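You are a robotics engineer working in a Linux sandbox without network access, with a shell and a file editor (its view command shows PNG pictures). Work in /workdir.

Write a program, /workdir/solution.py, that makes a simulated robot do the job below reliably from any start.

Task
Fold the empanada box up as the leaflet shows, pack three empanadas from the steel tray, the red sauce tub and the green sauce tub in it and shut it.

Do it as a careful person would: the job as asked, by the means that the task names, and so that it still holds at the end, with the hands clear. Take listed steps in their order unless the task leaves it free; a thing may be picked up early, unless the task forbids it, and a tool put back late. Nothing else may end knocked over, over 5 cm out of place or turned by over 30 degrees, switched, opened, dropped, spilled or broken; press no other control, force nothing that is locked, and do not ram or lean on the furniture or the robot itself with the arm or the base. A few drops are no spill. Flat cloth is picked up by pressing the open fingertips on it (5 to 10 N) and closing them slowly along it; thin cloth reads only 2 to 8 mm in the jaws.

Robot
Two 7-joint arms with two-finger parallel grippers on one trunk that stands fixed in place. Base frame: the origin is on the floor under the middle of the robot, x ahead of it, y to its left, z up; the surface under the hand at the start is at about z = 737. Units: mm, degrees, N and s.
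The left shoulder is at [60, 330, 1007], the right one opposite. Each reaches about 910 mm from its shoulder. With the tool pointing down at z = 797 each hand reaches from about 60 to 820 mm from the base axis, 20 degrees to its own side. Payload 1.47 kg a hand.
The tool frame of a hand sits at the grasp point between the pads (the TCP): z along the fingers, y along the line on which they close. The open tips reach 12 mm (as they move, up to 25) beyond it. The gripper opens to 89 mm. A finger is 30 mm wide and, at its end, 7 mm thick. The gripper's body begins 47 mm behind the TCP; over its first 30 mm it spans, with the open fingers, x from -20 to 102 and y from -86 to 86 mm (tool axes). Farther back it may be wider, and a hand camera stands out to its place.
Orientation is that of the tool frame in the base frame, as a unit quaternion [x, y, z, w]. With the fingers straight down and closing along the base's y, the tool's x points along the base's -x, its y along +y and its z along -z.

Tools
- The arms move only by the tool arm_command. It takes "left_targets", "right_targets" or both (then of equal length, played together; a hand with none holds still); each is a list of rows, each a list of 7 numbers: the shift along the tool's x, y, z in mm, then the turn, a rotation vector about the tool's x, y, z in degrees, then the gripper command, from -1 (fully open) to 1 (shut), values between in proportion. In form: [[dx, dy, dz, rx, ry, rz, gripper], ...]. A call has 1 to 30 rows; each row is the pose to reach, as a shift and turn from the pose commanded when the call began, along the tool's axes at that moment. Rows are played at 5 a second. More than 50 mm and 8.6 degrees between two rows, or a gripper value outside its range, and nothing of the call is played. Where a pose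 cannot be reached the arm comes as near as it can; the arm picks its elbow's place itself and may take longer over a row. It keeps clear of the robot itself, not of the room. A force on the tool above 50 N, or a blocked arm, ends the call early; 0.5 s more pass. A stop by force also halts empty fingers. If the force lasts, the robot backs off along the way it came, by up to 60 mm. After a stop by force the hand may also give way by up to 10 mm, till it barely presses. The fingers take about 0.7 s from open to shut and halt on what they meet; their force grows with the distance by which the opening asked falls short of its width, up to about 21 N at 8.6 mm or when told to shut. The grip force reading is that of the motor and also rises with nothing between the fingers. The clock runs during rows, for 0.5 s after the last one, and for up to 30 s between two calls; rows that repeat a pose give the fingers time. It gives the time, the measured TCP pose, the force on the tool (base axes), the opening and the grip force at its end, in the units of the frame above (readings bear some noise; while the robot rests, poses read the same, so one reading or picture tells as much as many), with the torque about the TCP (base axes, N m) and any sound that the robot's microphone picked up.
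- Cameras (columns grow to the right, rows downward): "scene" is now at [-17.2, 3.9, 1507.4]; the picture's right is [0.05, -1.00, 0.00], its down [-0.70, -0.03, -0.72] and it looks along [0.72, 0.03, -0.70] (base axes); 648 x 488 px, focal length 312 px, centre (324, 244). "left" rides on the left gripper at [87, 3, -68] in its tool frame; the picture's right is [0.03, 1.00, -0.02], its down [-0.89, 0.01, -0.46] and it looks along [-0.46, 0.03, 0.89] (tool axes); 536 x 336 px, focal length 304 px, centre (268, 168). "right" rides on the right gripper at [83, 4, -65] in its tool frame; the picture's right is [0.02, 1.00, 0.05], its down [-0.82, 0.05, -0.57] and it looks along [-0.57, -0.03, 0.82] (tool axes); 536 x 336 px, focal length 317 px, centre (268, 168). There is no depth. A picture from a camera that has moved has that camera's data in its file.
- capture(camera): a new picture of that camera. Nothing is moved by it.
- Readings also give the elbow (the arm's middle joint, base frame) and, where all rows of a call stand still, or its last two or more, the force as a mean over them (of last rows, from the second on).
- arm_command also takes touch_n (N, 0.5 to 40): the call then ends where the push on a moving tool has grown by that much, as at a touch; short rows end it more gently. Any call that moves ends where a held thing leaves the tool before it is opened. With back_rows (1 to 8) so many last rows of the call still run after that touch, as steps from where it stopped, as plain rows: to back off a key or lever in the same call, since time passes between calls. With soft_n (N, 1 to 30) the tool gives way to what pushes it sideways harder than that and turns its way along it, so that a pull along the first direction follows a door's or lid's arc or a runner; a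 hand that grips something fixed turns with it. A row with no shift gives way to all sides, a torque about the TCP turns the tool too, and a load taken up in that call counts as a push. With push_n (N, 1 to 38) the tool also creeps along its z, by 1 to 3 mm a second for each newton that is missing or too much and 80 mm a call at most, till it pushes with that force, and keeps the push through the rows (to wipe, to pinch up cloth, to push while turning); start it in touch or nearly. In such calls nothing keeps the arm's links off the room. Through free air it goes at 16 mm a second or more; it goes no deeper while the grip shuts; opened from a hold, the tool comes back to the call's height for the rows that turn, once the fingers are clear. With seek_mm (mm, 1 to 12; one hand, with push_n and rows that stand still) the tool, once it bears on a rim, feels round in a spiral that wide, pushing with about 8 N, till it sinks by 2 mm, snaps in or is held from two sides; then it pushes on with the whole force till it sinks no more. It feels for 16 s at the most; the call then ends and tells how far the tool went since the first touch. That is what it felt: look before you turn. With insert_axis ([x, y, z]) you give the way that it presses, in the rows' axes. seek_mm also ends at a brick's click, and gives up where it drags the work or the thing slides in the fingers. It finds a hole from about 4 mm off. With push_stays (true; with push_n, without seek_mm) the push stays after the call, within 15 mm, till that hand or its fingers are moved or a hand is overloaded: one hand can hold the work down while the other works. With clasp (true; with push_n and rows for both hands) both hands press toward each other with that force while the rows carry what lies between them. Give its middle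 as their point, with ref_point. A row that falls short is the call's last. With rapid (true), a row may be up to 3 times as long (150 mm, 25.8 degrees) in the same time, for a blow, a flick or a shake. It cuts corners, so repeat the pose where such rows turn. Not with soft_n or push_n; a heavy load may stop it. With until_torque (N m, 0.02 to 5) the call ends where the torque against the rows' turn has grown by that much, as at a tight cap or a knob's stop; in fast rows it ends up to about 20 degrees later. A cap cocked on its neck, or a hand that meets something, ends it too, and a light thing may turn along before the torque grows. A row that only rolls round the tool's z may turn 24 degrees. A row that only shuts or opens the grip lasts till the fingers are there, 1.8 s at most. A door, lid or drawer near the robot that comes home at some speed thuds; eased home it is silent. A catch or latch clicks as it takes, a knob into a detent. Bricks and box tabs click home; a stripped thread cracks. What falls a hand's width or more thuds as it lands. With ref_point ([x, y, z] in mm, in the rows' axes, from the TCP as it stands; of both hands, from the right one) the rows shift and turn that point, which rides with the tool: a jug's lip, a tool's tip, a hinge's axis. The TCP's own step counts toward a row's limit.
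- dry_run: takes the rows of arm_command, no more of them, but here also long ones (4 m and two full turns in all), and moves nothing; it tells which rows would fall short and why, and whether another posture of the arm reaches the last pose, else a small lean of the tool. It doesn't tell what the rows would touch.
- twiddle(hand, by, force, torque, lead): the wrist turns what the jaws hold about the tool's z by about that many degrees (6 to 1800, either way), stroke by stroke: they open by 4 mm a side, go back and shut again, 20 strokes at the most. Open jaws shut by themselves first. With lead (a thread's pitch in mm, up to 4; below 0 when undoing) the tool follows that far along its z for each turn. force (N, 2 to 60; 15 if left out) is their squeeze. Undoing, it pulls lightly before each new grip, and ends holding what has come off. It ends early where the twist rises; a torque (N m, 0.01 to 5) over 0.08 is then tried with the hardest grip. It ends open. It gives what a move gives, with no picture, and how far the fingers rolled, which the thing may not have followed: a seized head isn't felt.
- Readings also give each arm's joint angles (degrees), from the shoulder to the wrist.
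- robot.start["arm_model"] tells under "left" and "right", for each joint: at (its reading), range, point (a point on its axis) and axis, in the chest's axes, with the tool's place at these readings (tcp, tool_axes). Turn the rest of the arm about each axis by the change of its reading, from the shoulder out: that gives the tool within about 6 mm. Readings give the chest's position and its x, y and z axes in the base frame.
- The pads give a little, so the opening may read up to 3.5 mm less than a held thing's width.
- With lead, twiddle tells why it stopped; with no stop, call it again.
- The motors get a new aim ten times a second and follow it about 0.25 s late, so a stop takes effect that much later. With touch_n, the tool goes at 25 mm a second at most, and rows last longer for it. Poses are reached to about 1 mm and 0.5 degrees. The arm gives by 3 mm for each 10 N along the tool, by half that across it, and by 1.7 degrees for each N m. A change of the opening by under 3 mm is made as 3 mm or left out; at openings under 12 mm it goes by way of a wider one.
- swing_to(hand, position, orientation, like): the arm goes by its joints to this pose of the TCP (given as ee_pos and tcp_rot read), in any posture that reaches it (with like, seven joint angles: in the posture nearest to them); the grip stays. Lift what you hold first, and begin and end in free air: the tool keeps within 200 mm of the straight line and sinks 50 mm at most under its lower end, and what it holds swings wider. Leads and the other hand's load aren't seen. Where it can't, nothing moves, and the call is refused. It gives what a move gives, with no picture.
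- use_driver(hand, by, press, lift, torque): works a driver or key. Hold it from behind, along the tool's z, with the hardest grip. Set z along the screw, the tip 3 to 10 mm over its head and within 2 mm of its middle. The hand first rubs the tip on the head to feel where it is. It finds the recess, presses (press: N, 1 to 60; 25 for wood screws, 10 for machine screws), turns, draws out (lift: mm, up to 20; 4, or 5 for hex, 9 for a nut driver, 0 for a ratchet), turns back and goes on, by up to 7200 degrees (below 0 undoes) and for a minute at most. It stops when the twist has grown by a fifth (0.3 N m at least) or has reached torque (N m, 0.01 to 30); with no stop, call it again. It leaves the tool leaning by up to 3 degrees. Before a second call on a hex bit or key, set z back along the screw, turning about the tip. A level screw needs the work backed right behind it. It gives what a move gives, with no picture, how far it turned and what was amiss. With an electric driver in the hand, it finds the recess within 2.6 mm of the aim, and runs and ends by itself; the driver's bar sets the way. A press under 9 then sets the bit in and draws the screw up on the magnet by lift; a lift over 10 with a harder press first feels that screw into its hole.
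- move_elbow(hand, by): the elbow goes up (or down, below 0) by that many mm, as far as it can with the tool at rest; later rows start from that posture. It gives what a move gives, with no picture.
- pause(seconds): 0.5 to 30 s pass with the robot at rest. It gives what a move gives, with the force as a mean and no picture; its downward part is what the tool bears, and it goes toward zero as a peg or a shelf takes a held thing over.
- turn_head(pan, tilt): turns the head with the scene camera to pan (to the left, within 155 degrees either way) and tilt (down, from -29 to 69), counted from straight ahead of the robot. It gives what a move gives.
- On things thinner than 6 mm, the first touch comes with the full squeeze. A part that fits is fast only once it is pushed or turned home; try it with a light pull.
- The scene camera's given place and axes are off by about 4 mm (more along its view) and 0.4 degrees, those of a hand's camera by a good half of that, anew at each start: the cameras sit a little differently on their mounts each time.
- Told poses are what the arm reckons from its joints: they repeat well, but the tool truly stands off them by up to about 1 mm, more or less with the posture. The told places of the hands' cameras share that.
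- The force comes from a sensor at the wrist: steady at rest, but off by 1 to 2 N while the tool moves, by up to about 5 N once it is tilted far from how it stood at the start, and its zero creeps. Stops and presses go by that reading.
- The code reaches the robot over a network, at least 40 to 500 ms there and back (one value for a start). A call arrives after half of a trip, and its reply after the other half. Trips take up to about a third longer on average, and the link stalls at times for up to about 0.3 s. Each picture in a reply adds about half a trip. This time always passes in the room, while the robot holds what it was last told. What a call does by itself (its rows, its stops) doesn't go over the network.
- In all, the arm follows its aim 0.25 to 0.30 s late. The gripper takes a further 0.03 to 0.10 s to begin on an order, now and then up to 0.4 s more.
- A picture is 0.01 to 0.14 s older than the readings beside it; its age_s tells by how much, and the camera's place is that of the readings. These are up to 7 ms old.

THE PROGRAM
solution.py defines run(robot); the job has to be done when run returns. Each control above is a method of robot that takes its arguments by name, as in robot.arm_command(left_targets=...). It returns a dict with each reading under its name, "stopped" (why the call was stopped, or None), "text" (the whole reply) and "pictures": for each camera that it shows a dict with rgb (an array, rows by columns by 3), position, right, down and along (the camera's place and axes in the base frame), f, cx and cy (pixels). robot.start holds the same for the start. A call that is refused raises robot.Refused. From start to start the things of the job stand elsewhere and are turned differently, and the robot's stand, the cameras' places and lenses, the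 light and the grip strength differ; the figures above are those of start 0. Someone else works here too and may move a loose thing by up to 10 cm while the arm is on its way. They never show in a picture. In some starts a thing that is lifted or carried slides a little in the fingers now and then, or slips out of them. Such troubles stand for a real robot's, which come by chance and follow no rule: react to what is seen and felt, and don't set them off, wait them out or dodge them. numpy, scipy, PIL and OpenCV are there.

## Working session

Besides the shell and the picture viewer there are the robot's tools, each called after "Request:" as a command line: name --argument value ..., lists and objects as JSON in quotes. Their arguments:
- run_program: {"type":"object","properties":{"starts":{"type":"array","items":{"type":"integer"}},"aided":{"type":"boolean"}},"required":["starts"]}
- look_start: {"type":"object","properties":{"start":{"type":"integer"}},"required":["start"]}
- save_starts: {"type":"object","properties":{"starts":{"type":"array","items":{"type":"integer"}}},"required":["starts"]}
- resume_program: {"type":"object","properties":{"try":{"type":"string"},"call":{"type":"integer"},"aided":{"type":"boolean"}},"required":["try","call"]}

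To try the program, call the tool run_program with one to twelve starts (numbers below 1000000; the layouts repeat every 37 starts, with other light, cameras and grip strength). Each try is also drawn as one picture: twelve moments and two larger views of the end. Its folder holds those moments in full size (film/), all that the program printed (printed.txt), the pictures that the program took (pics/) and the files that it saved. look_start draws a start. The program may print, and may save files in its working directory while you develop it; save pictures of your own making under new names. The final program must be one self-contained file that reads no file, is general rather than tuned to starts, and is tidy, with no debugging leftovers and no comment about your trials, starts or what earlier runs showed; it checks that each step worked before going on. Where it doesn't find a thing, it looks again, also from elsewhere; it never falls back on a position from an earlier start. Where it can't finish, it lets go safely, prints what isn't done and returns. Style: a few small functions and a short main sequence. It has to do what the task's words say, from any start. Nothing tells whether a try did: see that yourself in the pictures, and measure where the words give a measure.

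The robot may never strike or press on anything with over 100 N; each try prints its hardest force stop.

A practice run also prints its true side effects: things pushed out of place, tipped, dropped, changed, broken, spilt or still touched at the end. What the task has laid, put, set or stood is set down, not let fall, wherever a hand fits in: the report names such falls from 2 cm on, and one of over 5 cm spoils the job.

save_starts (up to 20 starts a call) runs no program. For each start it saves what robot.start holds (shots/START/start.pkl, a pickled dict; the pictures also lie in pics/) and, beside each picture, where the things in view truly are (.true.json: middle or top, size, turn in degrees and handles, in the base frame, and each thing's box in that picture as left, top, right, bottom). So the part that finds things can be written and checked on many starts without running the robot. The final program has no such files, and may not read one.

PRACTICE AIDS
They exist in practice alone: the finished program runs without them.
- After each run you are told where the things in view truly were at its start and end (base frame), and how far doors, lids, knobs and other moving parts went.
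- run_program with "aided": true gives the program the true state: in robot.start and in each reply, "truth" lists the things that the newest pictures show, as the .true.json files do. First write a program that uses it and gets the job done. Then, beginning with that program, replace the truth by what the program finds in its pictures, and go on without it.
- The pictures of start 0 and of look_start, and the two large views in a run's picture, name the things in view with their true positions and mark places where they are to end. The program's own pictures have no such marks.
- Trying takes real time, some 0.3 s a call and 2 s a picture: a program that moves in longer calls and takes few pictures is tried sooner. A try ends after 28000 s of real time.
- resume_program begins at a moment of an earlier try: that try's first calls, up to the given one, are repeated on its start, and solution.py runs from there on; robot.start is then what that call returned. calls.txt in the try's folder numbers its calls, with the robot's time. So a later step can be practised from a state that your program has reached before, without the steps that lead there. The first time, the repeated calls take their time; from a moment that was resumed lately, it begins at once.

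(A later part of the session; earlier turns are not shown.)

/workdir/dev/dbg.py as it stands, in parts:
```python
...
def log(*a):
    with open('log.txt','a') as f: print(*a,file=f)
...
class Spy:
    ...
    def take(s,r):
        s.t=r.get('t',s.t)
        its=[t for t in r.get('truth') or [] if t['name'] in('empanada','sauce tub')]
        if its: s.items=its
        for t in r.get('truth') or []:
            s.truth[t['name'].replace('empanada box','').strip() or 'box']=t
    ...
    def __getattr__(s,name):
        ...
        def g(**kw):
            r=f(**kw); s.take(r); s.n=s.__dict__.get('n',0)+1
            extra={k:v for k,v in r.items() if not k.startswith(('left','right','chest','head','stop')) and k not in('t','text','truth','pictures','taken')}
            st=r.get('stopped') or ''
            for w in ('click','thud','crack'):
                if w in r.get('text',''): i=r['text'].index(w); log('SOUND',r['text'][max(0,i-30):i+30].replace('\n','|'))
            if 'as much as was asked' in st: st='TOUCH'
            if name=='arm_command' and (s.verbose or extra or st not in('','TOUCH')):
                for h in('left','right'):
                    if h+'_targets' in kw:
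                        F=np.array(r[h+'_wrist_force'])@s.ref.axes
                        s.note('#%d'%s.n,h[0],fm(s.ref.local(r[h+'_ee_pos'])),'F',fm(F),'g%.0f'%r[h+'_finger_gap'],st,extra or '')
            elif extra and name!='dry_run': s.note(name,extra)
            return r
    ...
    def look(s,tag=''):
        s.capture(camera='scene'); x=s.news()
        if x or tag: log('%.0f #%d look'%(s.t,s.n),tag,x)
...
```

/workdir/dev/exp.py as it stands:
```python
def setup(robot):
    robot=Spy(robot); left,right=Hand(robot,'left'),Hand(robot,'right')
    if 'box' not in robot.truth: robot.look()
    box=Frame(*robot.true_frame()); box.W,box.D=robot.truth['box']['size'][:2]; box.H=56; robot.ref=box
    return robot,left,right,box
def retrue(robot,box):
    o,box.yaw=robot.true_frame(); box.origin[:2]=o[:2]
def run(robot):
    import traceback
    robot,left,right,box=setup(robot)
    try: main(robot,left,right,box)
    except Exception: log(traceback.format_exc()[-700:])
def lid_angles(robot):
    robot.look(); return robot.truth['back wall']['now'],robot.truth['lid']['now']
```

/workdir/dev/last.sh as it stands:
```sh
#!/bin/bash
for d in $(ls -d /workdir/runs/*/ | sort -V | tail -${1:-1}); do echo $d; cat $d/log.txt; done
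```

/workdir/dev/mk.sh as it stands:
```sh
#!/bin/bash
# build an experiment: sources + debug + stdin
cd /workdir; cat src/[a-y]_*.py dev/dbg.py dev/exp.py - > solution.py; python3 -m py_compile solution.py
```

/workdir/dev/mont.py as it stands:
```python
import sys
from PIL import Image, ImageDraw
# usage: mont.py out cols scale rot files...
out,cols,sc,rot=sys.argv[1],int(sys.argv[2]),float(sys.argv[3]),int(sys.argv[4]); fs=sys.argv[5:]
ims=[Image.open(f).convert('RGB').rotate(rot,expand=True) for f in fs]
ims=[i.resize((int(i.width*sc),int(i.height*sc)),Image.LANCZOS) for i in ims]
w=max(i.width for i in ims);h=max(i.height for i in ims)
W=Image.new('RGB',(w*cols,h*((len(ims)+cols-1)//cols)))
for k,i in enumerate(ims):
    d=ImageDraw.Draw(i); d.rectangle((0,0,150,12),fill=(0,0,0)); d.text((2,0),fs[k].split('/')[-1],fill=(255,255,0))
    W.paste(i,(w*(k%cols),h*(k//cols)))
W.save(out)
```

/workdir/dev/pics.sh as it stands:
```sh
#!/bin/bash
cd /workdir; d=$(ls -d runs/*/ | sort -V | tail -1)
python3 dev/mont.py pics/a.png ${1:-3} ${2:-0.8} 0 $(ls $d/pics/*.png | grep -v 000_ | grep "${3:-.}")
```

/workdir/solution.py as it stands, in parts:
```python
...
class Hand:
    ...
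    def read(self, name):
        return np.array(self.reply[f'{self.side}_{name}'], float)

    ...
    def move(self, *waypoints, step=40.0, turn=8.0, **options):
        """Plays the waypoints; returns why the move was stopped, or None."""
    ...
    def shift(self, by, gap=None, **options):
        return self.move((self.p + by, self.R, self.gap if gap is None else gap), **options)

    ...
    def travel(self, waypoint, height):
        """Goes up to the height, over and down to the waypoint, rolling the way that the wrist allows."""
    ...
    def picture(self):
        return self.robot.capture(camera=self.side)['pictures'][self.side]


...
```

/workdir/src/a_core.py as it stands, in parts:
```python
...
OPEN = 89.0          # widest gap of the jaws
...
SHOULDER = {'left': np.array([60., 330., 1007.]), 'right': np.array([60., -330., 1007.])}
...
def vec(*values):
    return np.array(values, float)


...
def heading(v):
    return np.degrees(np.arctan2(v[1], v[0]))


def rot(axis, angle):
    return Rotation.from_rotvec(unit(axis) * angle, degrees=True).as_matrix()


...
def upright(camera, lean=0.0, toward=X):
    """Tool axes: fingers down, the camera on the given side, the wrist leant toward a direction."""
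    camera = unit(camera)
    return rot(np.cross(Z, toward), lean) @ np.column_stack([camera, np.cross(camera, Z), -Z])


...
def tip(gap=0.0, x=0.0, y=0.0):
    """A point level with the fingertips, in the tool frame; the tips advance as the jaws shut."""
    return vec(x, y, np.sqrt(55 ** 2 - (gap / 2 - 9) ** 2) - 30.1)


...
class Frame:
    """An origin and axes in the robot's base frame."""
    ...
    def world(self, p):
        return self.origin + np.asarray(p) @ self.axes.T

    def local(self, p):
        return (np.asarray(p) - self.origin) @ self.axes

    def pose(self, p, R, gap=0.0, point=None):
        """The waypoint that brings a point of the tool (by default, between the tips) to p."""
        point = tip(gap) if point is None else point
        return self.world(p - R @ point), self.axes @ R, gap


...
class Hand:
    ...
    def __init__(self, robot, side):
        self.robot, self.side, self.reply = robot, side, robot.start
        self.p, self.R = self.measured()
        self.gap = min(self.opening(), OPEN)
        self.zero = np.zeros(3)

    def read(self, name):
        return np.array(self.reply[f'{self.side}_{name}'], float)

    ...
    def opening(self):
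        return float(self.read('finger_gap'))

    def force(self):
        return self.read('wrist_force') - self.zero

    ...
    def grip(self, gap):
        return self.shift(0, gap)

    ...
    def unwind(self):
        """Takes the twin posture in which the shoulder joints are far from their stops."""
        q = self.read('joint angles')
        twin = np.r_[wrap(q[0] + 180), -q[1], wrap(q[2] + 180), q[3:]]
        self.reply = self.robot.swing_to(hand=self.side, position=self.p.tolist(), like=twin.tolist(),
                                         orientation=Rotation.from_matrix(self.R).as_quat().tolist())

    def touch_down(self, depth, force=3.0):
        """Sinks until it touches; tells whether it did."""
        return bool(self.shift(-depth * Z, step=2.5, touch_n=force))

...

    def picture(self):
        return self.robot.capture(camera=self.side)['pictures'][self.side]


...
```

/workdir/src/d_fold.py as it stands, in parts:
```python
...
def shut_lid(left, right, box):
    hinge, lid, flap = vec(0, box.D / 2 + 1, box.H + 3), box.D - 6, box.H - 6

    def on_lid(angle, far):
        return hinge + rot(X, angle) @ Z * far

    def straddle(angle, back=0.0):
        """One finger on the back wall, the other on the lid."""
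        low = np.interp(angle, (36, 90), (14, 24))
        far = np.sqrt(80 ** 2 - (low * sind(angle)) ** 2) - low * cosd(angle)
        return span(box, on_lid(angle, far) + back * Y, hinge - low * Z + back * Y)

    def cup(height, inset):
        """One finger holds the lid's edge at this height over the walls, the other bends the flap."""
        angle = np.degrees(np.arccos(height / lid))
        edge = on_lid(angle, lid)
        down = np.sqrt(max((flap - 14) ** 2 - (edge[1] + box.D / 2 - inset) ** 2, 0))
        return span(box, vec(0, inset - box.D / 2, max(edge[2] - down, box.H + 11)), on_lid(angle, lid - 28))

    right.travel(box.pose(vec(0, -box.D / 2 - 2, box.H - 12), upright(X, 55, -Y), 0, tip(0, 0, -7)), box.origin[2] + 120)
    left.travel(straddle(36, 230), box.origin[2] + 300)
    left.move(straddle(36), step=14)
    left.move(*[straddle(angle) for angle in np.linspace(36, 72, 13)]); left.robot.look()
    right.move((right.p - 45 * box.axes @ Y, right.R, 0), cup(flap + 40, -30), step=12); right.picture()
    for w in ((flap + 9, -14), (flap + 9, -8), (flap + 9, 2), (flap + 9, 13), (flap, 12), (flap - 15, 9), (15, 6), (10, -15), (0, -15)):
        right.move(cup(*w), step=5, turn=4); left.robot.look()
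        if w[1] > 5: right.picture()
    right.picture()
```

View /workdir/pics/a.png

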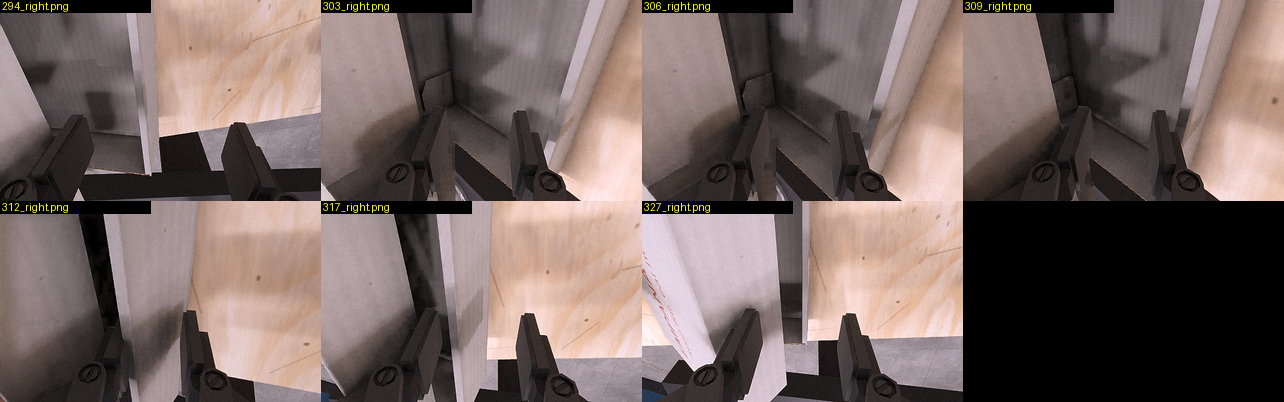

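```bash
cd /workdir && python3 - <<'E'
s=open('src/d_fold.py').read()
s=s.replace("    right.move((right.p - 45 * box.axes @ Y, right.R, 0), cup(flap + 40, -30), step=12); right.picture()\n","    right.shift(-50 * box.axes @ Y)\n    right.travel(cup(flap + 35, -22), box.origin[2] + box.H + 125); right.picture()\n")
open('src/d_fold.py','w').write(s)
E
sed -n '/^def main/,$p' solution.py > /tmp/m.py; dev/mk.sh < /tmp/m.py
```

```text
(no output)
```

Request:
resume_program --try "037_start0" --call 240 --aided true

```text
start 0: the program ran to its end; ended at 596 s after 46 calls; force stops 0; side effects: none; picture: runs/041_start0/film.png
truly, at the start (base frame, mm): empanada box middle [548.0, 227.0, 738.0], turned -10.0 degrees; empanada middle [579.0, -161.0, 755.0], turned -111.0 degrees; empanada box inside top [548.0, 228.0, 739.0], turned -10.0 degrees; empanada middle [715.0, -198.0, 755.0], turned -110.0 degrees; empanada middle [636.0, -212.0, 755.0], turned -120.0 degrees; sauce tub middle [495.0, -203.0, 755.0], turned -88.0 degrees; sauce tub middle [521.0, -99.0, 755.0], turned -156.0 degrees; empanada box left side middle [416.0, 249.0, 738.0], turned to 0.0 degrees (shut 90.0, open 0.0); empanada box left front ear middle [396.0, 128.0, 738.0], turned to -0.0 degrees (shut 90.0, open 0.0); empanada box front wall middle [527.0, 104.0, 738.0], turned to -0.0 degrees (shut 90.0, open 0.0); empanada box wall top middle [522.0, 74.0, 738.0], turned to -0.0 degrees (shut 90.0, open 0.0); empanada box inner wall middle [516.0, 45.0, 738.0], turned to -0.0 degrees (shut 90.0, open 0.0); steel tray middle [615.0, -180.0, 743.0], turned -104.0 degrees; empanada box left back ear middle [437.0, 370.0, 738.0], turned to 0.0 degrees (shut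 90.0, open 0.0); empanada box back wall middle [569.0, 349.0, 738.0], turned to -0.0 degrees (shut 90.0, open 0.0); empanada box right side middle [679.0, 204.0, 738.0], turned to 0.0 degrees (shut 90.0, open 0.0)
truly, at the end (base frame, mm): empanada box middle [473.0, 235.0, 738.0], turned 3.0 degrees; empanada middle [579.0, -161.0, 755.0], turned -111.0 degrees; empanada middle [636.0, -212.0, 755.0], turned -120.0 degrees; sauce tub middle [521.0, -99.0, 755.0], turned -156.0 degrees; empanada box wall top middle [478.0, 141.0, 794.0], turned to 84.5 degrees (shut 90.0, open 0.0); empanada box lid flap middle [478.0, 148.0, 769.0], turned to 87.5 degrees (shut 90.0, open 0.0); empanada box inner wall middle [478.0, 144.0, 767.0], turned to 94.8 degrees (shut 90.0, open 0.0); empanada box front wall middle [478.0, 139.0, 766.0], turned to 89.5 degrees (shut 90.0, open 0.0); empanada box lid middle [473.0, 240.0, 794.0], turned to 92.4 degrees (shut 90.0, open 0.0); empanada box back wall middle [468.0, 332.0, 766.0], turned to 87.9 degrees (shut 90.0, open 0.0); empanada box left lid wing middle [372.0, 231.0, 771.0], turned to 90.5 degrees (shut 90.0, open 0.0); empanada box left back ear middle [392.0, 324.0, 766.0], turned to 89.7 degrees (shut 90.0, open 0.0); empanada box left side middle [368.0, 229.0, 766.0], turned to 89.3 degrees (shut 90.0, open 0.0); box leaflet middle [850.0, 253.0, 869.0], turned -97.0 degrees; steel tray middle [615.0, -180.0, 743.0], turned -104.0 degrees
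truly, parts that move: empanada box left side turns from 90 (shut) to 0 (open) degrees: 0 at the start, 0 to 89.3 on the way, 89.3 at the end; empanada box left front ear turns from 90 (shut) to 0 (open) degrees: -0 at the start, -0 to -0 on the way, -0 at the end; empanada box front wall turns from 90 (shut) to 0 (open) degrees: -0 at the start, -0 to 89.5 on the way, 89.5 at the end; empanada box wall top turns from 90 (shut) to 0 (open) degrees: -0 at the start, -0 to 84.5 on the way, 84.5 at the end; empanada box inner wall turns from 90 (shut) to 0 (open) degrees: -0 at the start, -0 to 94.9 on the way, 94.8 at the end; empanada box left back ear turns from 90 (shut) to 0 (open) degrees: 0 at the start, 0 to 94.4 on the way, 89.7 at the end; empanada box back wall turns from 90 (shut) to 0 (open) degrees: -0 at the start, -0 to 90.5 on the way, 87.9 at the end; empanada box right side turns from 90 (shut) to 0 (open) degrees: 0 at the start, 0 to 89 on the way, 89 at the end
```

```bash
cd /workdir && dev/last.sh | cut -c1-150 | tail -n +7 && dev/pics.sh 4 0.6 right
```

```text
522 #6 l 0.9,71.2,73.2 F 0.1,0.3,0.1 g80   l=69 lf=53
523 #8 r -0.2,-171.3,52.5 F -0.2,-0.4,0.6 g0   
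526 #9 r 0.3,-77.2,180.8 F -0.0,-0.3,-0.1 g76   
527 #10 r 0.1,-77.1,154.7 F 0.1,-0.3,0.2 g76   
529 #12 r -0.1,-84.8,124.8 F 0.1,-0.5,0.7 g58   box(473,238,738)y3 t0 l=70 lf=54
531 #14 r -0.3,-84.9,121.0 F 0.1,-0.7,0.4 g54   box(473,242,738)y3 t0 l=71 lf=61
532 #16 r -0.2,-84.8,116.6 F 0.1,-1.7,0.6 g47   bw=89 box(473,241,738)y3 t0 l=73 lf=80
534 #18 r 0.2,-83.2,114.0 F -0.1,-1.9,0.8 g41   bw=87 box(473,240,738)y3 t0 lbe=91 l=75 lf=97
536 #21 r 0.5,-86.2,104.1 F 0.0,-1.7,0.6 g41   iw=95 lbe=90 l=78
537 #24 r -0.0,-86.3,97.6 F -0.4,-1.5,1.3 g36   l=81 lf=93
540 #27 r 0.1,-78.4,93.8 F -0.0,-0.4,0.8 g32   bw=88 box(473,238,738)y3 t0 l=87 lf=91
541 #30 r 0.1,-85.9,89.7 F 0.1,-0.2,0.5 g50   box(473,235,738)y3 t0 l=89 lf=90
543 #32 r -0.1,-82.2,84.8 F -0.1,-0.2,0.3 g50   l=92 lf=88
554 #36 r -0.1,-81.9,105.3 F 0.2,-0.2,0.3 g50   
555 #37 r -0.1,-81.6,124.8 F 0.1,-0.4,0.1 g50   
557 #39 l 0.8,87.3,88.5 F -0.1,0.1,-0.7 g80   
558 #40 l 0.3,87.0,168.2 F 0.1,0.1,-0.6 g80   
570 #43 look end 
596 #46 look end 
```

View /workdir/pics/a.png

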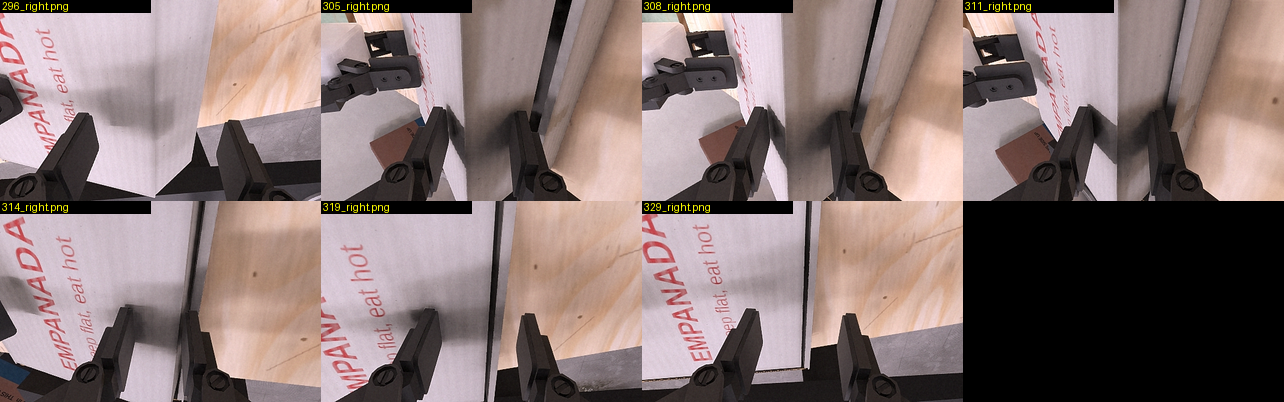

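```bash
cd /workdir && dev/mk.sh <<'E'
def main(robot,left,right,box):
    right.unwind(); left.shift(vec(0,200,50))
    def near(c):
        right.picture(); return min((i for i in robot.items if i['name']=='empanada'),key=lambda i:np.linalg.norm(vec(*i['centre'][:2])-c[:2]))
    e=near(vec(579,-161)); f=Frame((*e['centre'][:2],741),e['yaw']); R=upright(-X)
    right.travel(f.pose(vec(0,0,45),R,60),850); log('down',right.move(f.pose(vec(0,0,2),R,60),step=4,touch_n=2))
    right.grip(52); right.shift(40*Z,step=10); log(right.opening(),right.read('grip_force'))
    g=Frame((480,60,739.5),-90); R=upright(-X,15,Y)
    right.travel(g.pose(vec(0,26,22),R,52,tip(52,0,26)),800)
    log(right.touch_down(30,1.2),g.local(right.p+right.R@tip(52,0,26))); e=near(g.origin); log('held',g.local(e['centre']),e['yaw'],e['tilt'])
    log(right.grip(60)); e=near(g.origin); log('open',g.local(e['centre']),e['yaw'],e['tilt'])
    right.shift(-50*right.R[:,2],step=8); e=near(g.origin); log('free',g.local(e['centre']),e['yaw'],e['tilt'])
    for side,over in ((1,2),(1,5),(1,9),(1,14),(1,22),(-1,2),(-1,5),(-1,9),(-1,14)):
        f=Frame((*e['centre'][:2],739.5),e['yaw']); R=upright(-X)
        right.travel(f.pose(vec(0,side*(28+7-over),36),R),800)
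        t=right.touch_down(35,2.5); z=f.local(right.p+right.R@tip())[2]; F=right.force()@f.axes
        right.shift(40*Z); e=near(f.origin); log(side,over,t,'z %.1f'%z,'F',F,'moved',f.local(e['centre']),e['yaw'])
E
```

```text
(no output)
```

Request:
run_program --starts '[0]' --aided true

```text
start 0: the program ran to its end; ended at 80 s after 61 calls; force stops 0; side effects: none; picture: runs/042_start0/film.png
truly, at the start (base frame, mm): empanada box middle [548.0, 227.0, 738.0], turned -10.0 degrees; empanada middle [579.0, -161.0, 755.0], turned -111.0 degrees; empanada box inside top [548.0, 228.0, 739.0], turned -10.0 degrees; empanada middle [715.0, -198.0, 755.0], turned -110.0 degrees; empanada middle [636.0, -212.0, 755.0], turned -120.0 degrees; sauce tub middle [495.0, -203.0, 755.0], turned -88.0 degrees; sauce tub middle [521.0, -99.0, 755.0], turned -156.0 degrees; empanada box left side middle [416.0, 249.0, 738.0], turned to 0.0 degrees (shut 90.0, open 0.0); empanada box left front ear middle [396.0, 128.0, 738.0], turned to -0.0 degrees (shut 90.0, open 0.0); empanada box front wall middle [527.0, 104.0, 738.0], turned to -0.0 degrees (shut 90.0, open 0.0); empanada box wall top middle [522.0, 74.0, 738.0], turned to -0.0 degrees (shut 90.0, open 0.0); empanada box inner wall middle [516.0, 45.0, 738.0], turned to -0.0 degrees (shut 90.0, open 0.0); steel tray middle [615.0, -180.0, 743.0], turned -104.0 degrees; empanada box left back ear middle [437.0, 370.0, 738.0], turned to 0.0 degrees (shut 90.0, open 0.0); empanada box back wall middle [569.0, 349.0, 738.0], turned to -0.0 degrees (shut 90.0, open 0.0); empanada box right side middle [679.0, 204.0, 738.0], turned to 0.0 degrees (shut 90.0, open 0.0)
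truly, at the end (base frame, mm): empanada box middle [548.0, 227.0, 738.0], turned -10.0 degrees; empanada middle [482.0, 59.0, 753.0], turned -92.0 degrees; empanada box inside top [548.0, 228.0, 739.0], turned -10.0 degrees; empanada middle [715.0, -198.0, 755.0], turned -110.0 degrees; empanada middle [636.0, -212.0, 755.0], turned -120.0 degrees; sauce tub middle [495.0, -203.0, 755.0], turned -88.0 degrees; sauce tub middle [521.0, -99.0, 755.0], turned -156.0 degrees; empanada box inner wall middle [517.0, 45.0, 738.0], turned to -0.0 degrees (shut 90.0, open 0.0); empanada box wall top middle [522.0, 74.0, 738.0], turned to 0.0 degrees (shut 90.0, open 0.0); empanada box front wall middle [527.0, 105.0, 738.0], turned to -0.0 degrees (shut 90.0, open 0.0); empanada box left front ear middle [396.0, 129.0, 738.0], turned to 0.0 degrees (shut 90.0, open 0.0); empanada box left side middle [416.0, 250.0, 738.0], turned to 0.0 degrees (shut 90.0, open 0.0); empanada box right front ear middle [659.0, 84.0, 738.0], turned to 0.0 degrees (shut 90.0, open 0.0); empanada box right side middle [680.0, 204.0, 738.0], turned to -0.0 degrees (shut 90.0, open 0.0); steel tray middle [615.0, -180.0, 743.0], turned -104.0 degrees; empanada box back wall middle [569.0, 349.0, 738.0], turned to -0.0 degrees (shut 90.0, open 0.0)
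truly, parts that move: empanada box left side turns from 90 (shut) to 0 (open) degrees: 0 at the start, 0 to 0 on the way, 0 at the end; empanada box left front ear turns from 90 (shut) to 0 (open) degrees: -0 at the start, -0 to -0 on the way, 0 at the end; empanada box front wall turns from 90 (shut) to 0 (open) degrees: -0 at the start, -0 to -0 on the way, -0 at the end; empanada box wall top turns from 90 (shut) to 0 (open) degrees: -0 at the start, -0.1 to -0 on the way, 0 at the end; empanada box inner wall turns from 90 (shut) to 0 (open) degrees: -0 at the start, -0 to 0.1 on the way, -0 at the end; empanada box left back ear turns from 90 (shut) to 0 (open) degrees: 0 at the start, 0 to 0 on the way, 0 at the end; empanada box back wall turns from 90 (shut) to 0 (open) degrees: -0 at the start, -0 to -0 on the way, -0 at the end; empanada box right side turns from 90 (shut) to 0 (open) degrees: 0 at the start, 0 to 0 on the way, -0 at the end
```

```bash
cd /workdir && dev/last.sh | cut -c1-250 && python3 dev/mont.py pics/a.png 2 1 0 $(ls runs/042_start0/pics/*right.png | sed -n 3,6p)
```

```text
/workdir/runs/042_start0/
down None
54.3 2.9
True [-0.7 25.6  0.8]
held [ 0.   4.  20.5] -91.0 14
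None
open [ 0.   1.  13.5] -91.0 0
free [ 0.   1.  13.5] -91.0 0
1 2 True z 8.5 F [0.1 1.  1.4] moved [ 0.  -2.  13.5] -91.0
1 5 True z 14.9 F [0.1 0.2 0.1] moved [ 0.   0.  13.5] -91.0
1 9 True z 17.4 F [0.1 0.  0. ] moved [ 1.  -1.  13.5] -91.0
1 14 True z 20.2 F [ 0.1 -0.1  0.2] moved [ 0.   0.  13.5] -92.0
1 22 True z 25.7 F [0.1 0.  0.1] moved [ 0.  -1.  13.5] -92.0
-1 2 True z 9.3 F [ 0.1  0.  -0.1] moved [-0.1  3.  13.5] -92.0
-1 5 True z 14.3 F [-0.1 -0.4  1.4] moved [ 0.   0.  13.5] -92.0
-1 9 True z 16.1 F [ 0.4 -0.1  0.1] moved [-0.1  2.  13.5] -92.0
-1 14 True z 22.1 F [ 0.2 -0.1  0.2] moved [ 0.   0.  13.5] -92.0
```

View /workdir/pics/a.png

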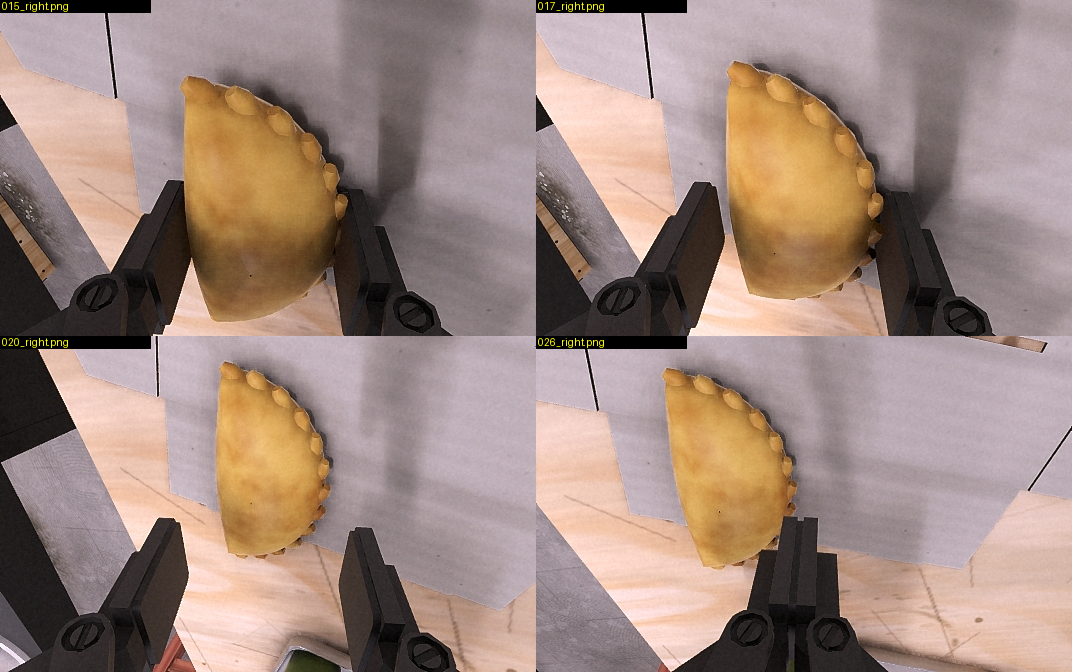

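```bash
cd /workdir && python3 dev/ortho.py 0 1 2 3 4 5 6 7 8 9 10 11
```

```text
(no output)
```

View /workdir/pics/a.png

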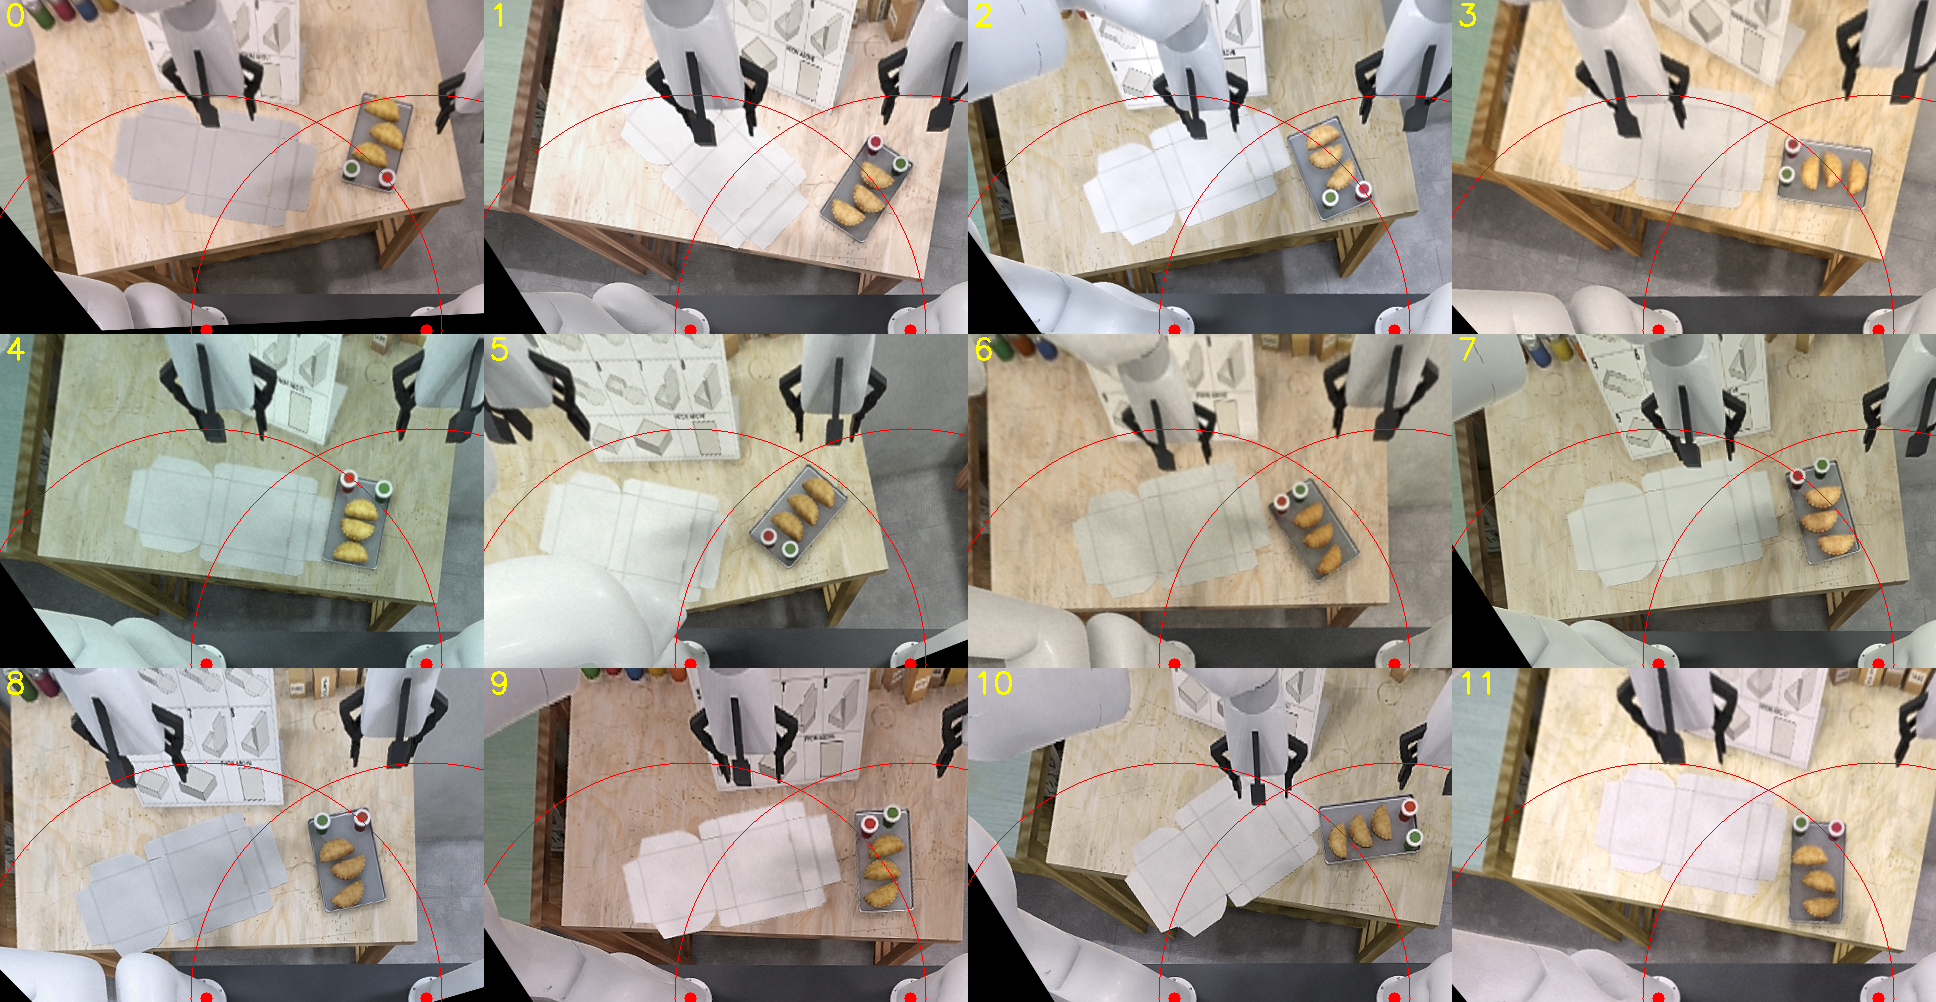

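```bash
cd /workdir && python3 - <<'E'
s=open('src/a_core.py').read()
s=s.replace('''        self.zero = np.zeros(3)

    def read''','''        self.zero = np.zeros(3)
        self.lens = self.R.T @ (robot.start['pictures'][side]['position'] - self.p)

    def read''')
s=s.replace('''    def picture(self):
''','''    def hover(self, point, distance, turn=0.0):
        """Brings the camera straight above a point, with the jaws open and out of its way."""
        side = rot(Z, heading(point - SHOULDER[self.side]) + turn) @ X
        R = upright(side, 20, -side)
        p = point + distance * Z - R @ self.lens
        self.travel((p, R, OPEN), p[2])

    def park(self):
        """Goes aside, out of the head camera's view of the table."""
        p = SHOULDER[self.side] * vec(1, 1.8, 1) + vec(260, 0, 110)
        self.travel((p, upright(X), OPEN), p[2])

    def picture(self):
''')
open('src/a_core.py','w').write(s)
s=open('dev/dbg.py').read()
s=s.replace("            r=f(**kw); s.take(r); s.n=s.__dict__.get('n',0)+1\n","""            r=f(**kw); s.take(r); s.n=s.__dict__.get('n',0)+1
            if name=='capture':
                import pickle
                with open('caps.pkl','ab') as fh: pickle.dump((s.n,s.__dict__.get('tag',''),r),fh)
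""")
open('dev/dbg.py','w').write(s)
E
dev/mk.sh <<'E'
def main(robot,left,right,box):
    def J(): log('J',left.read('joint angles').round(),left.read('elbow').round(),right.read('joint angles').round(),right.read('elbow').round())
    for h in (left,right):
        try: h.unwind()
        except robot.Refused as e: log(e)
        h.park()
    J()
    robot.turn_head(pan=14,tilt=52); robot.look()
    for h in (left,right):
        for y,d,t in ((130,360,0),(60,300,-70),(0,260,70)) if h is left else ((-60,340,0),(-100,230,-50),(-100,230,50)):
            try: h.hover(box.world(y*Y),d,t)
            except Failed as e: log(h.side,y,d,t,e)
            h.picture()
        if h is left:
            R=upright(X,20,-X); h.travel(box.pose(vec(-40,20,25),R,0,tip(0,-15)),900); h.touch_down(45); log('touch',box.local(h.p+h.R@tip(0,-15)),h.force())
        h.park()
    robot.look()
    for e in [i for i in robot.items]:
        right.hover(vec(*e['centre']),230); right.picture()
E
```

```text
(no output)
```

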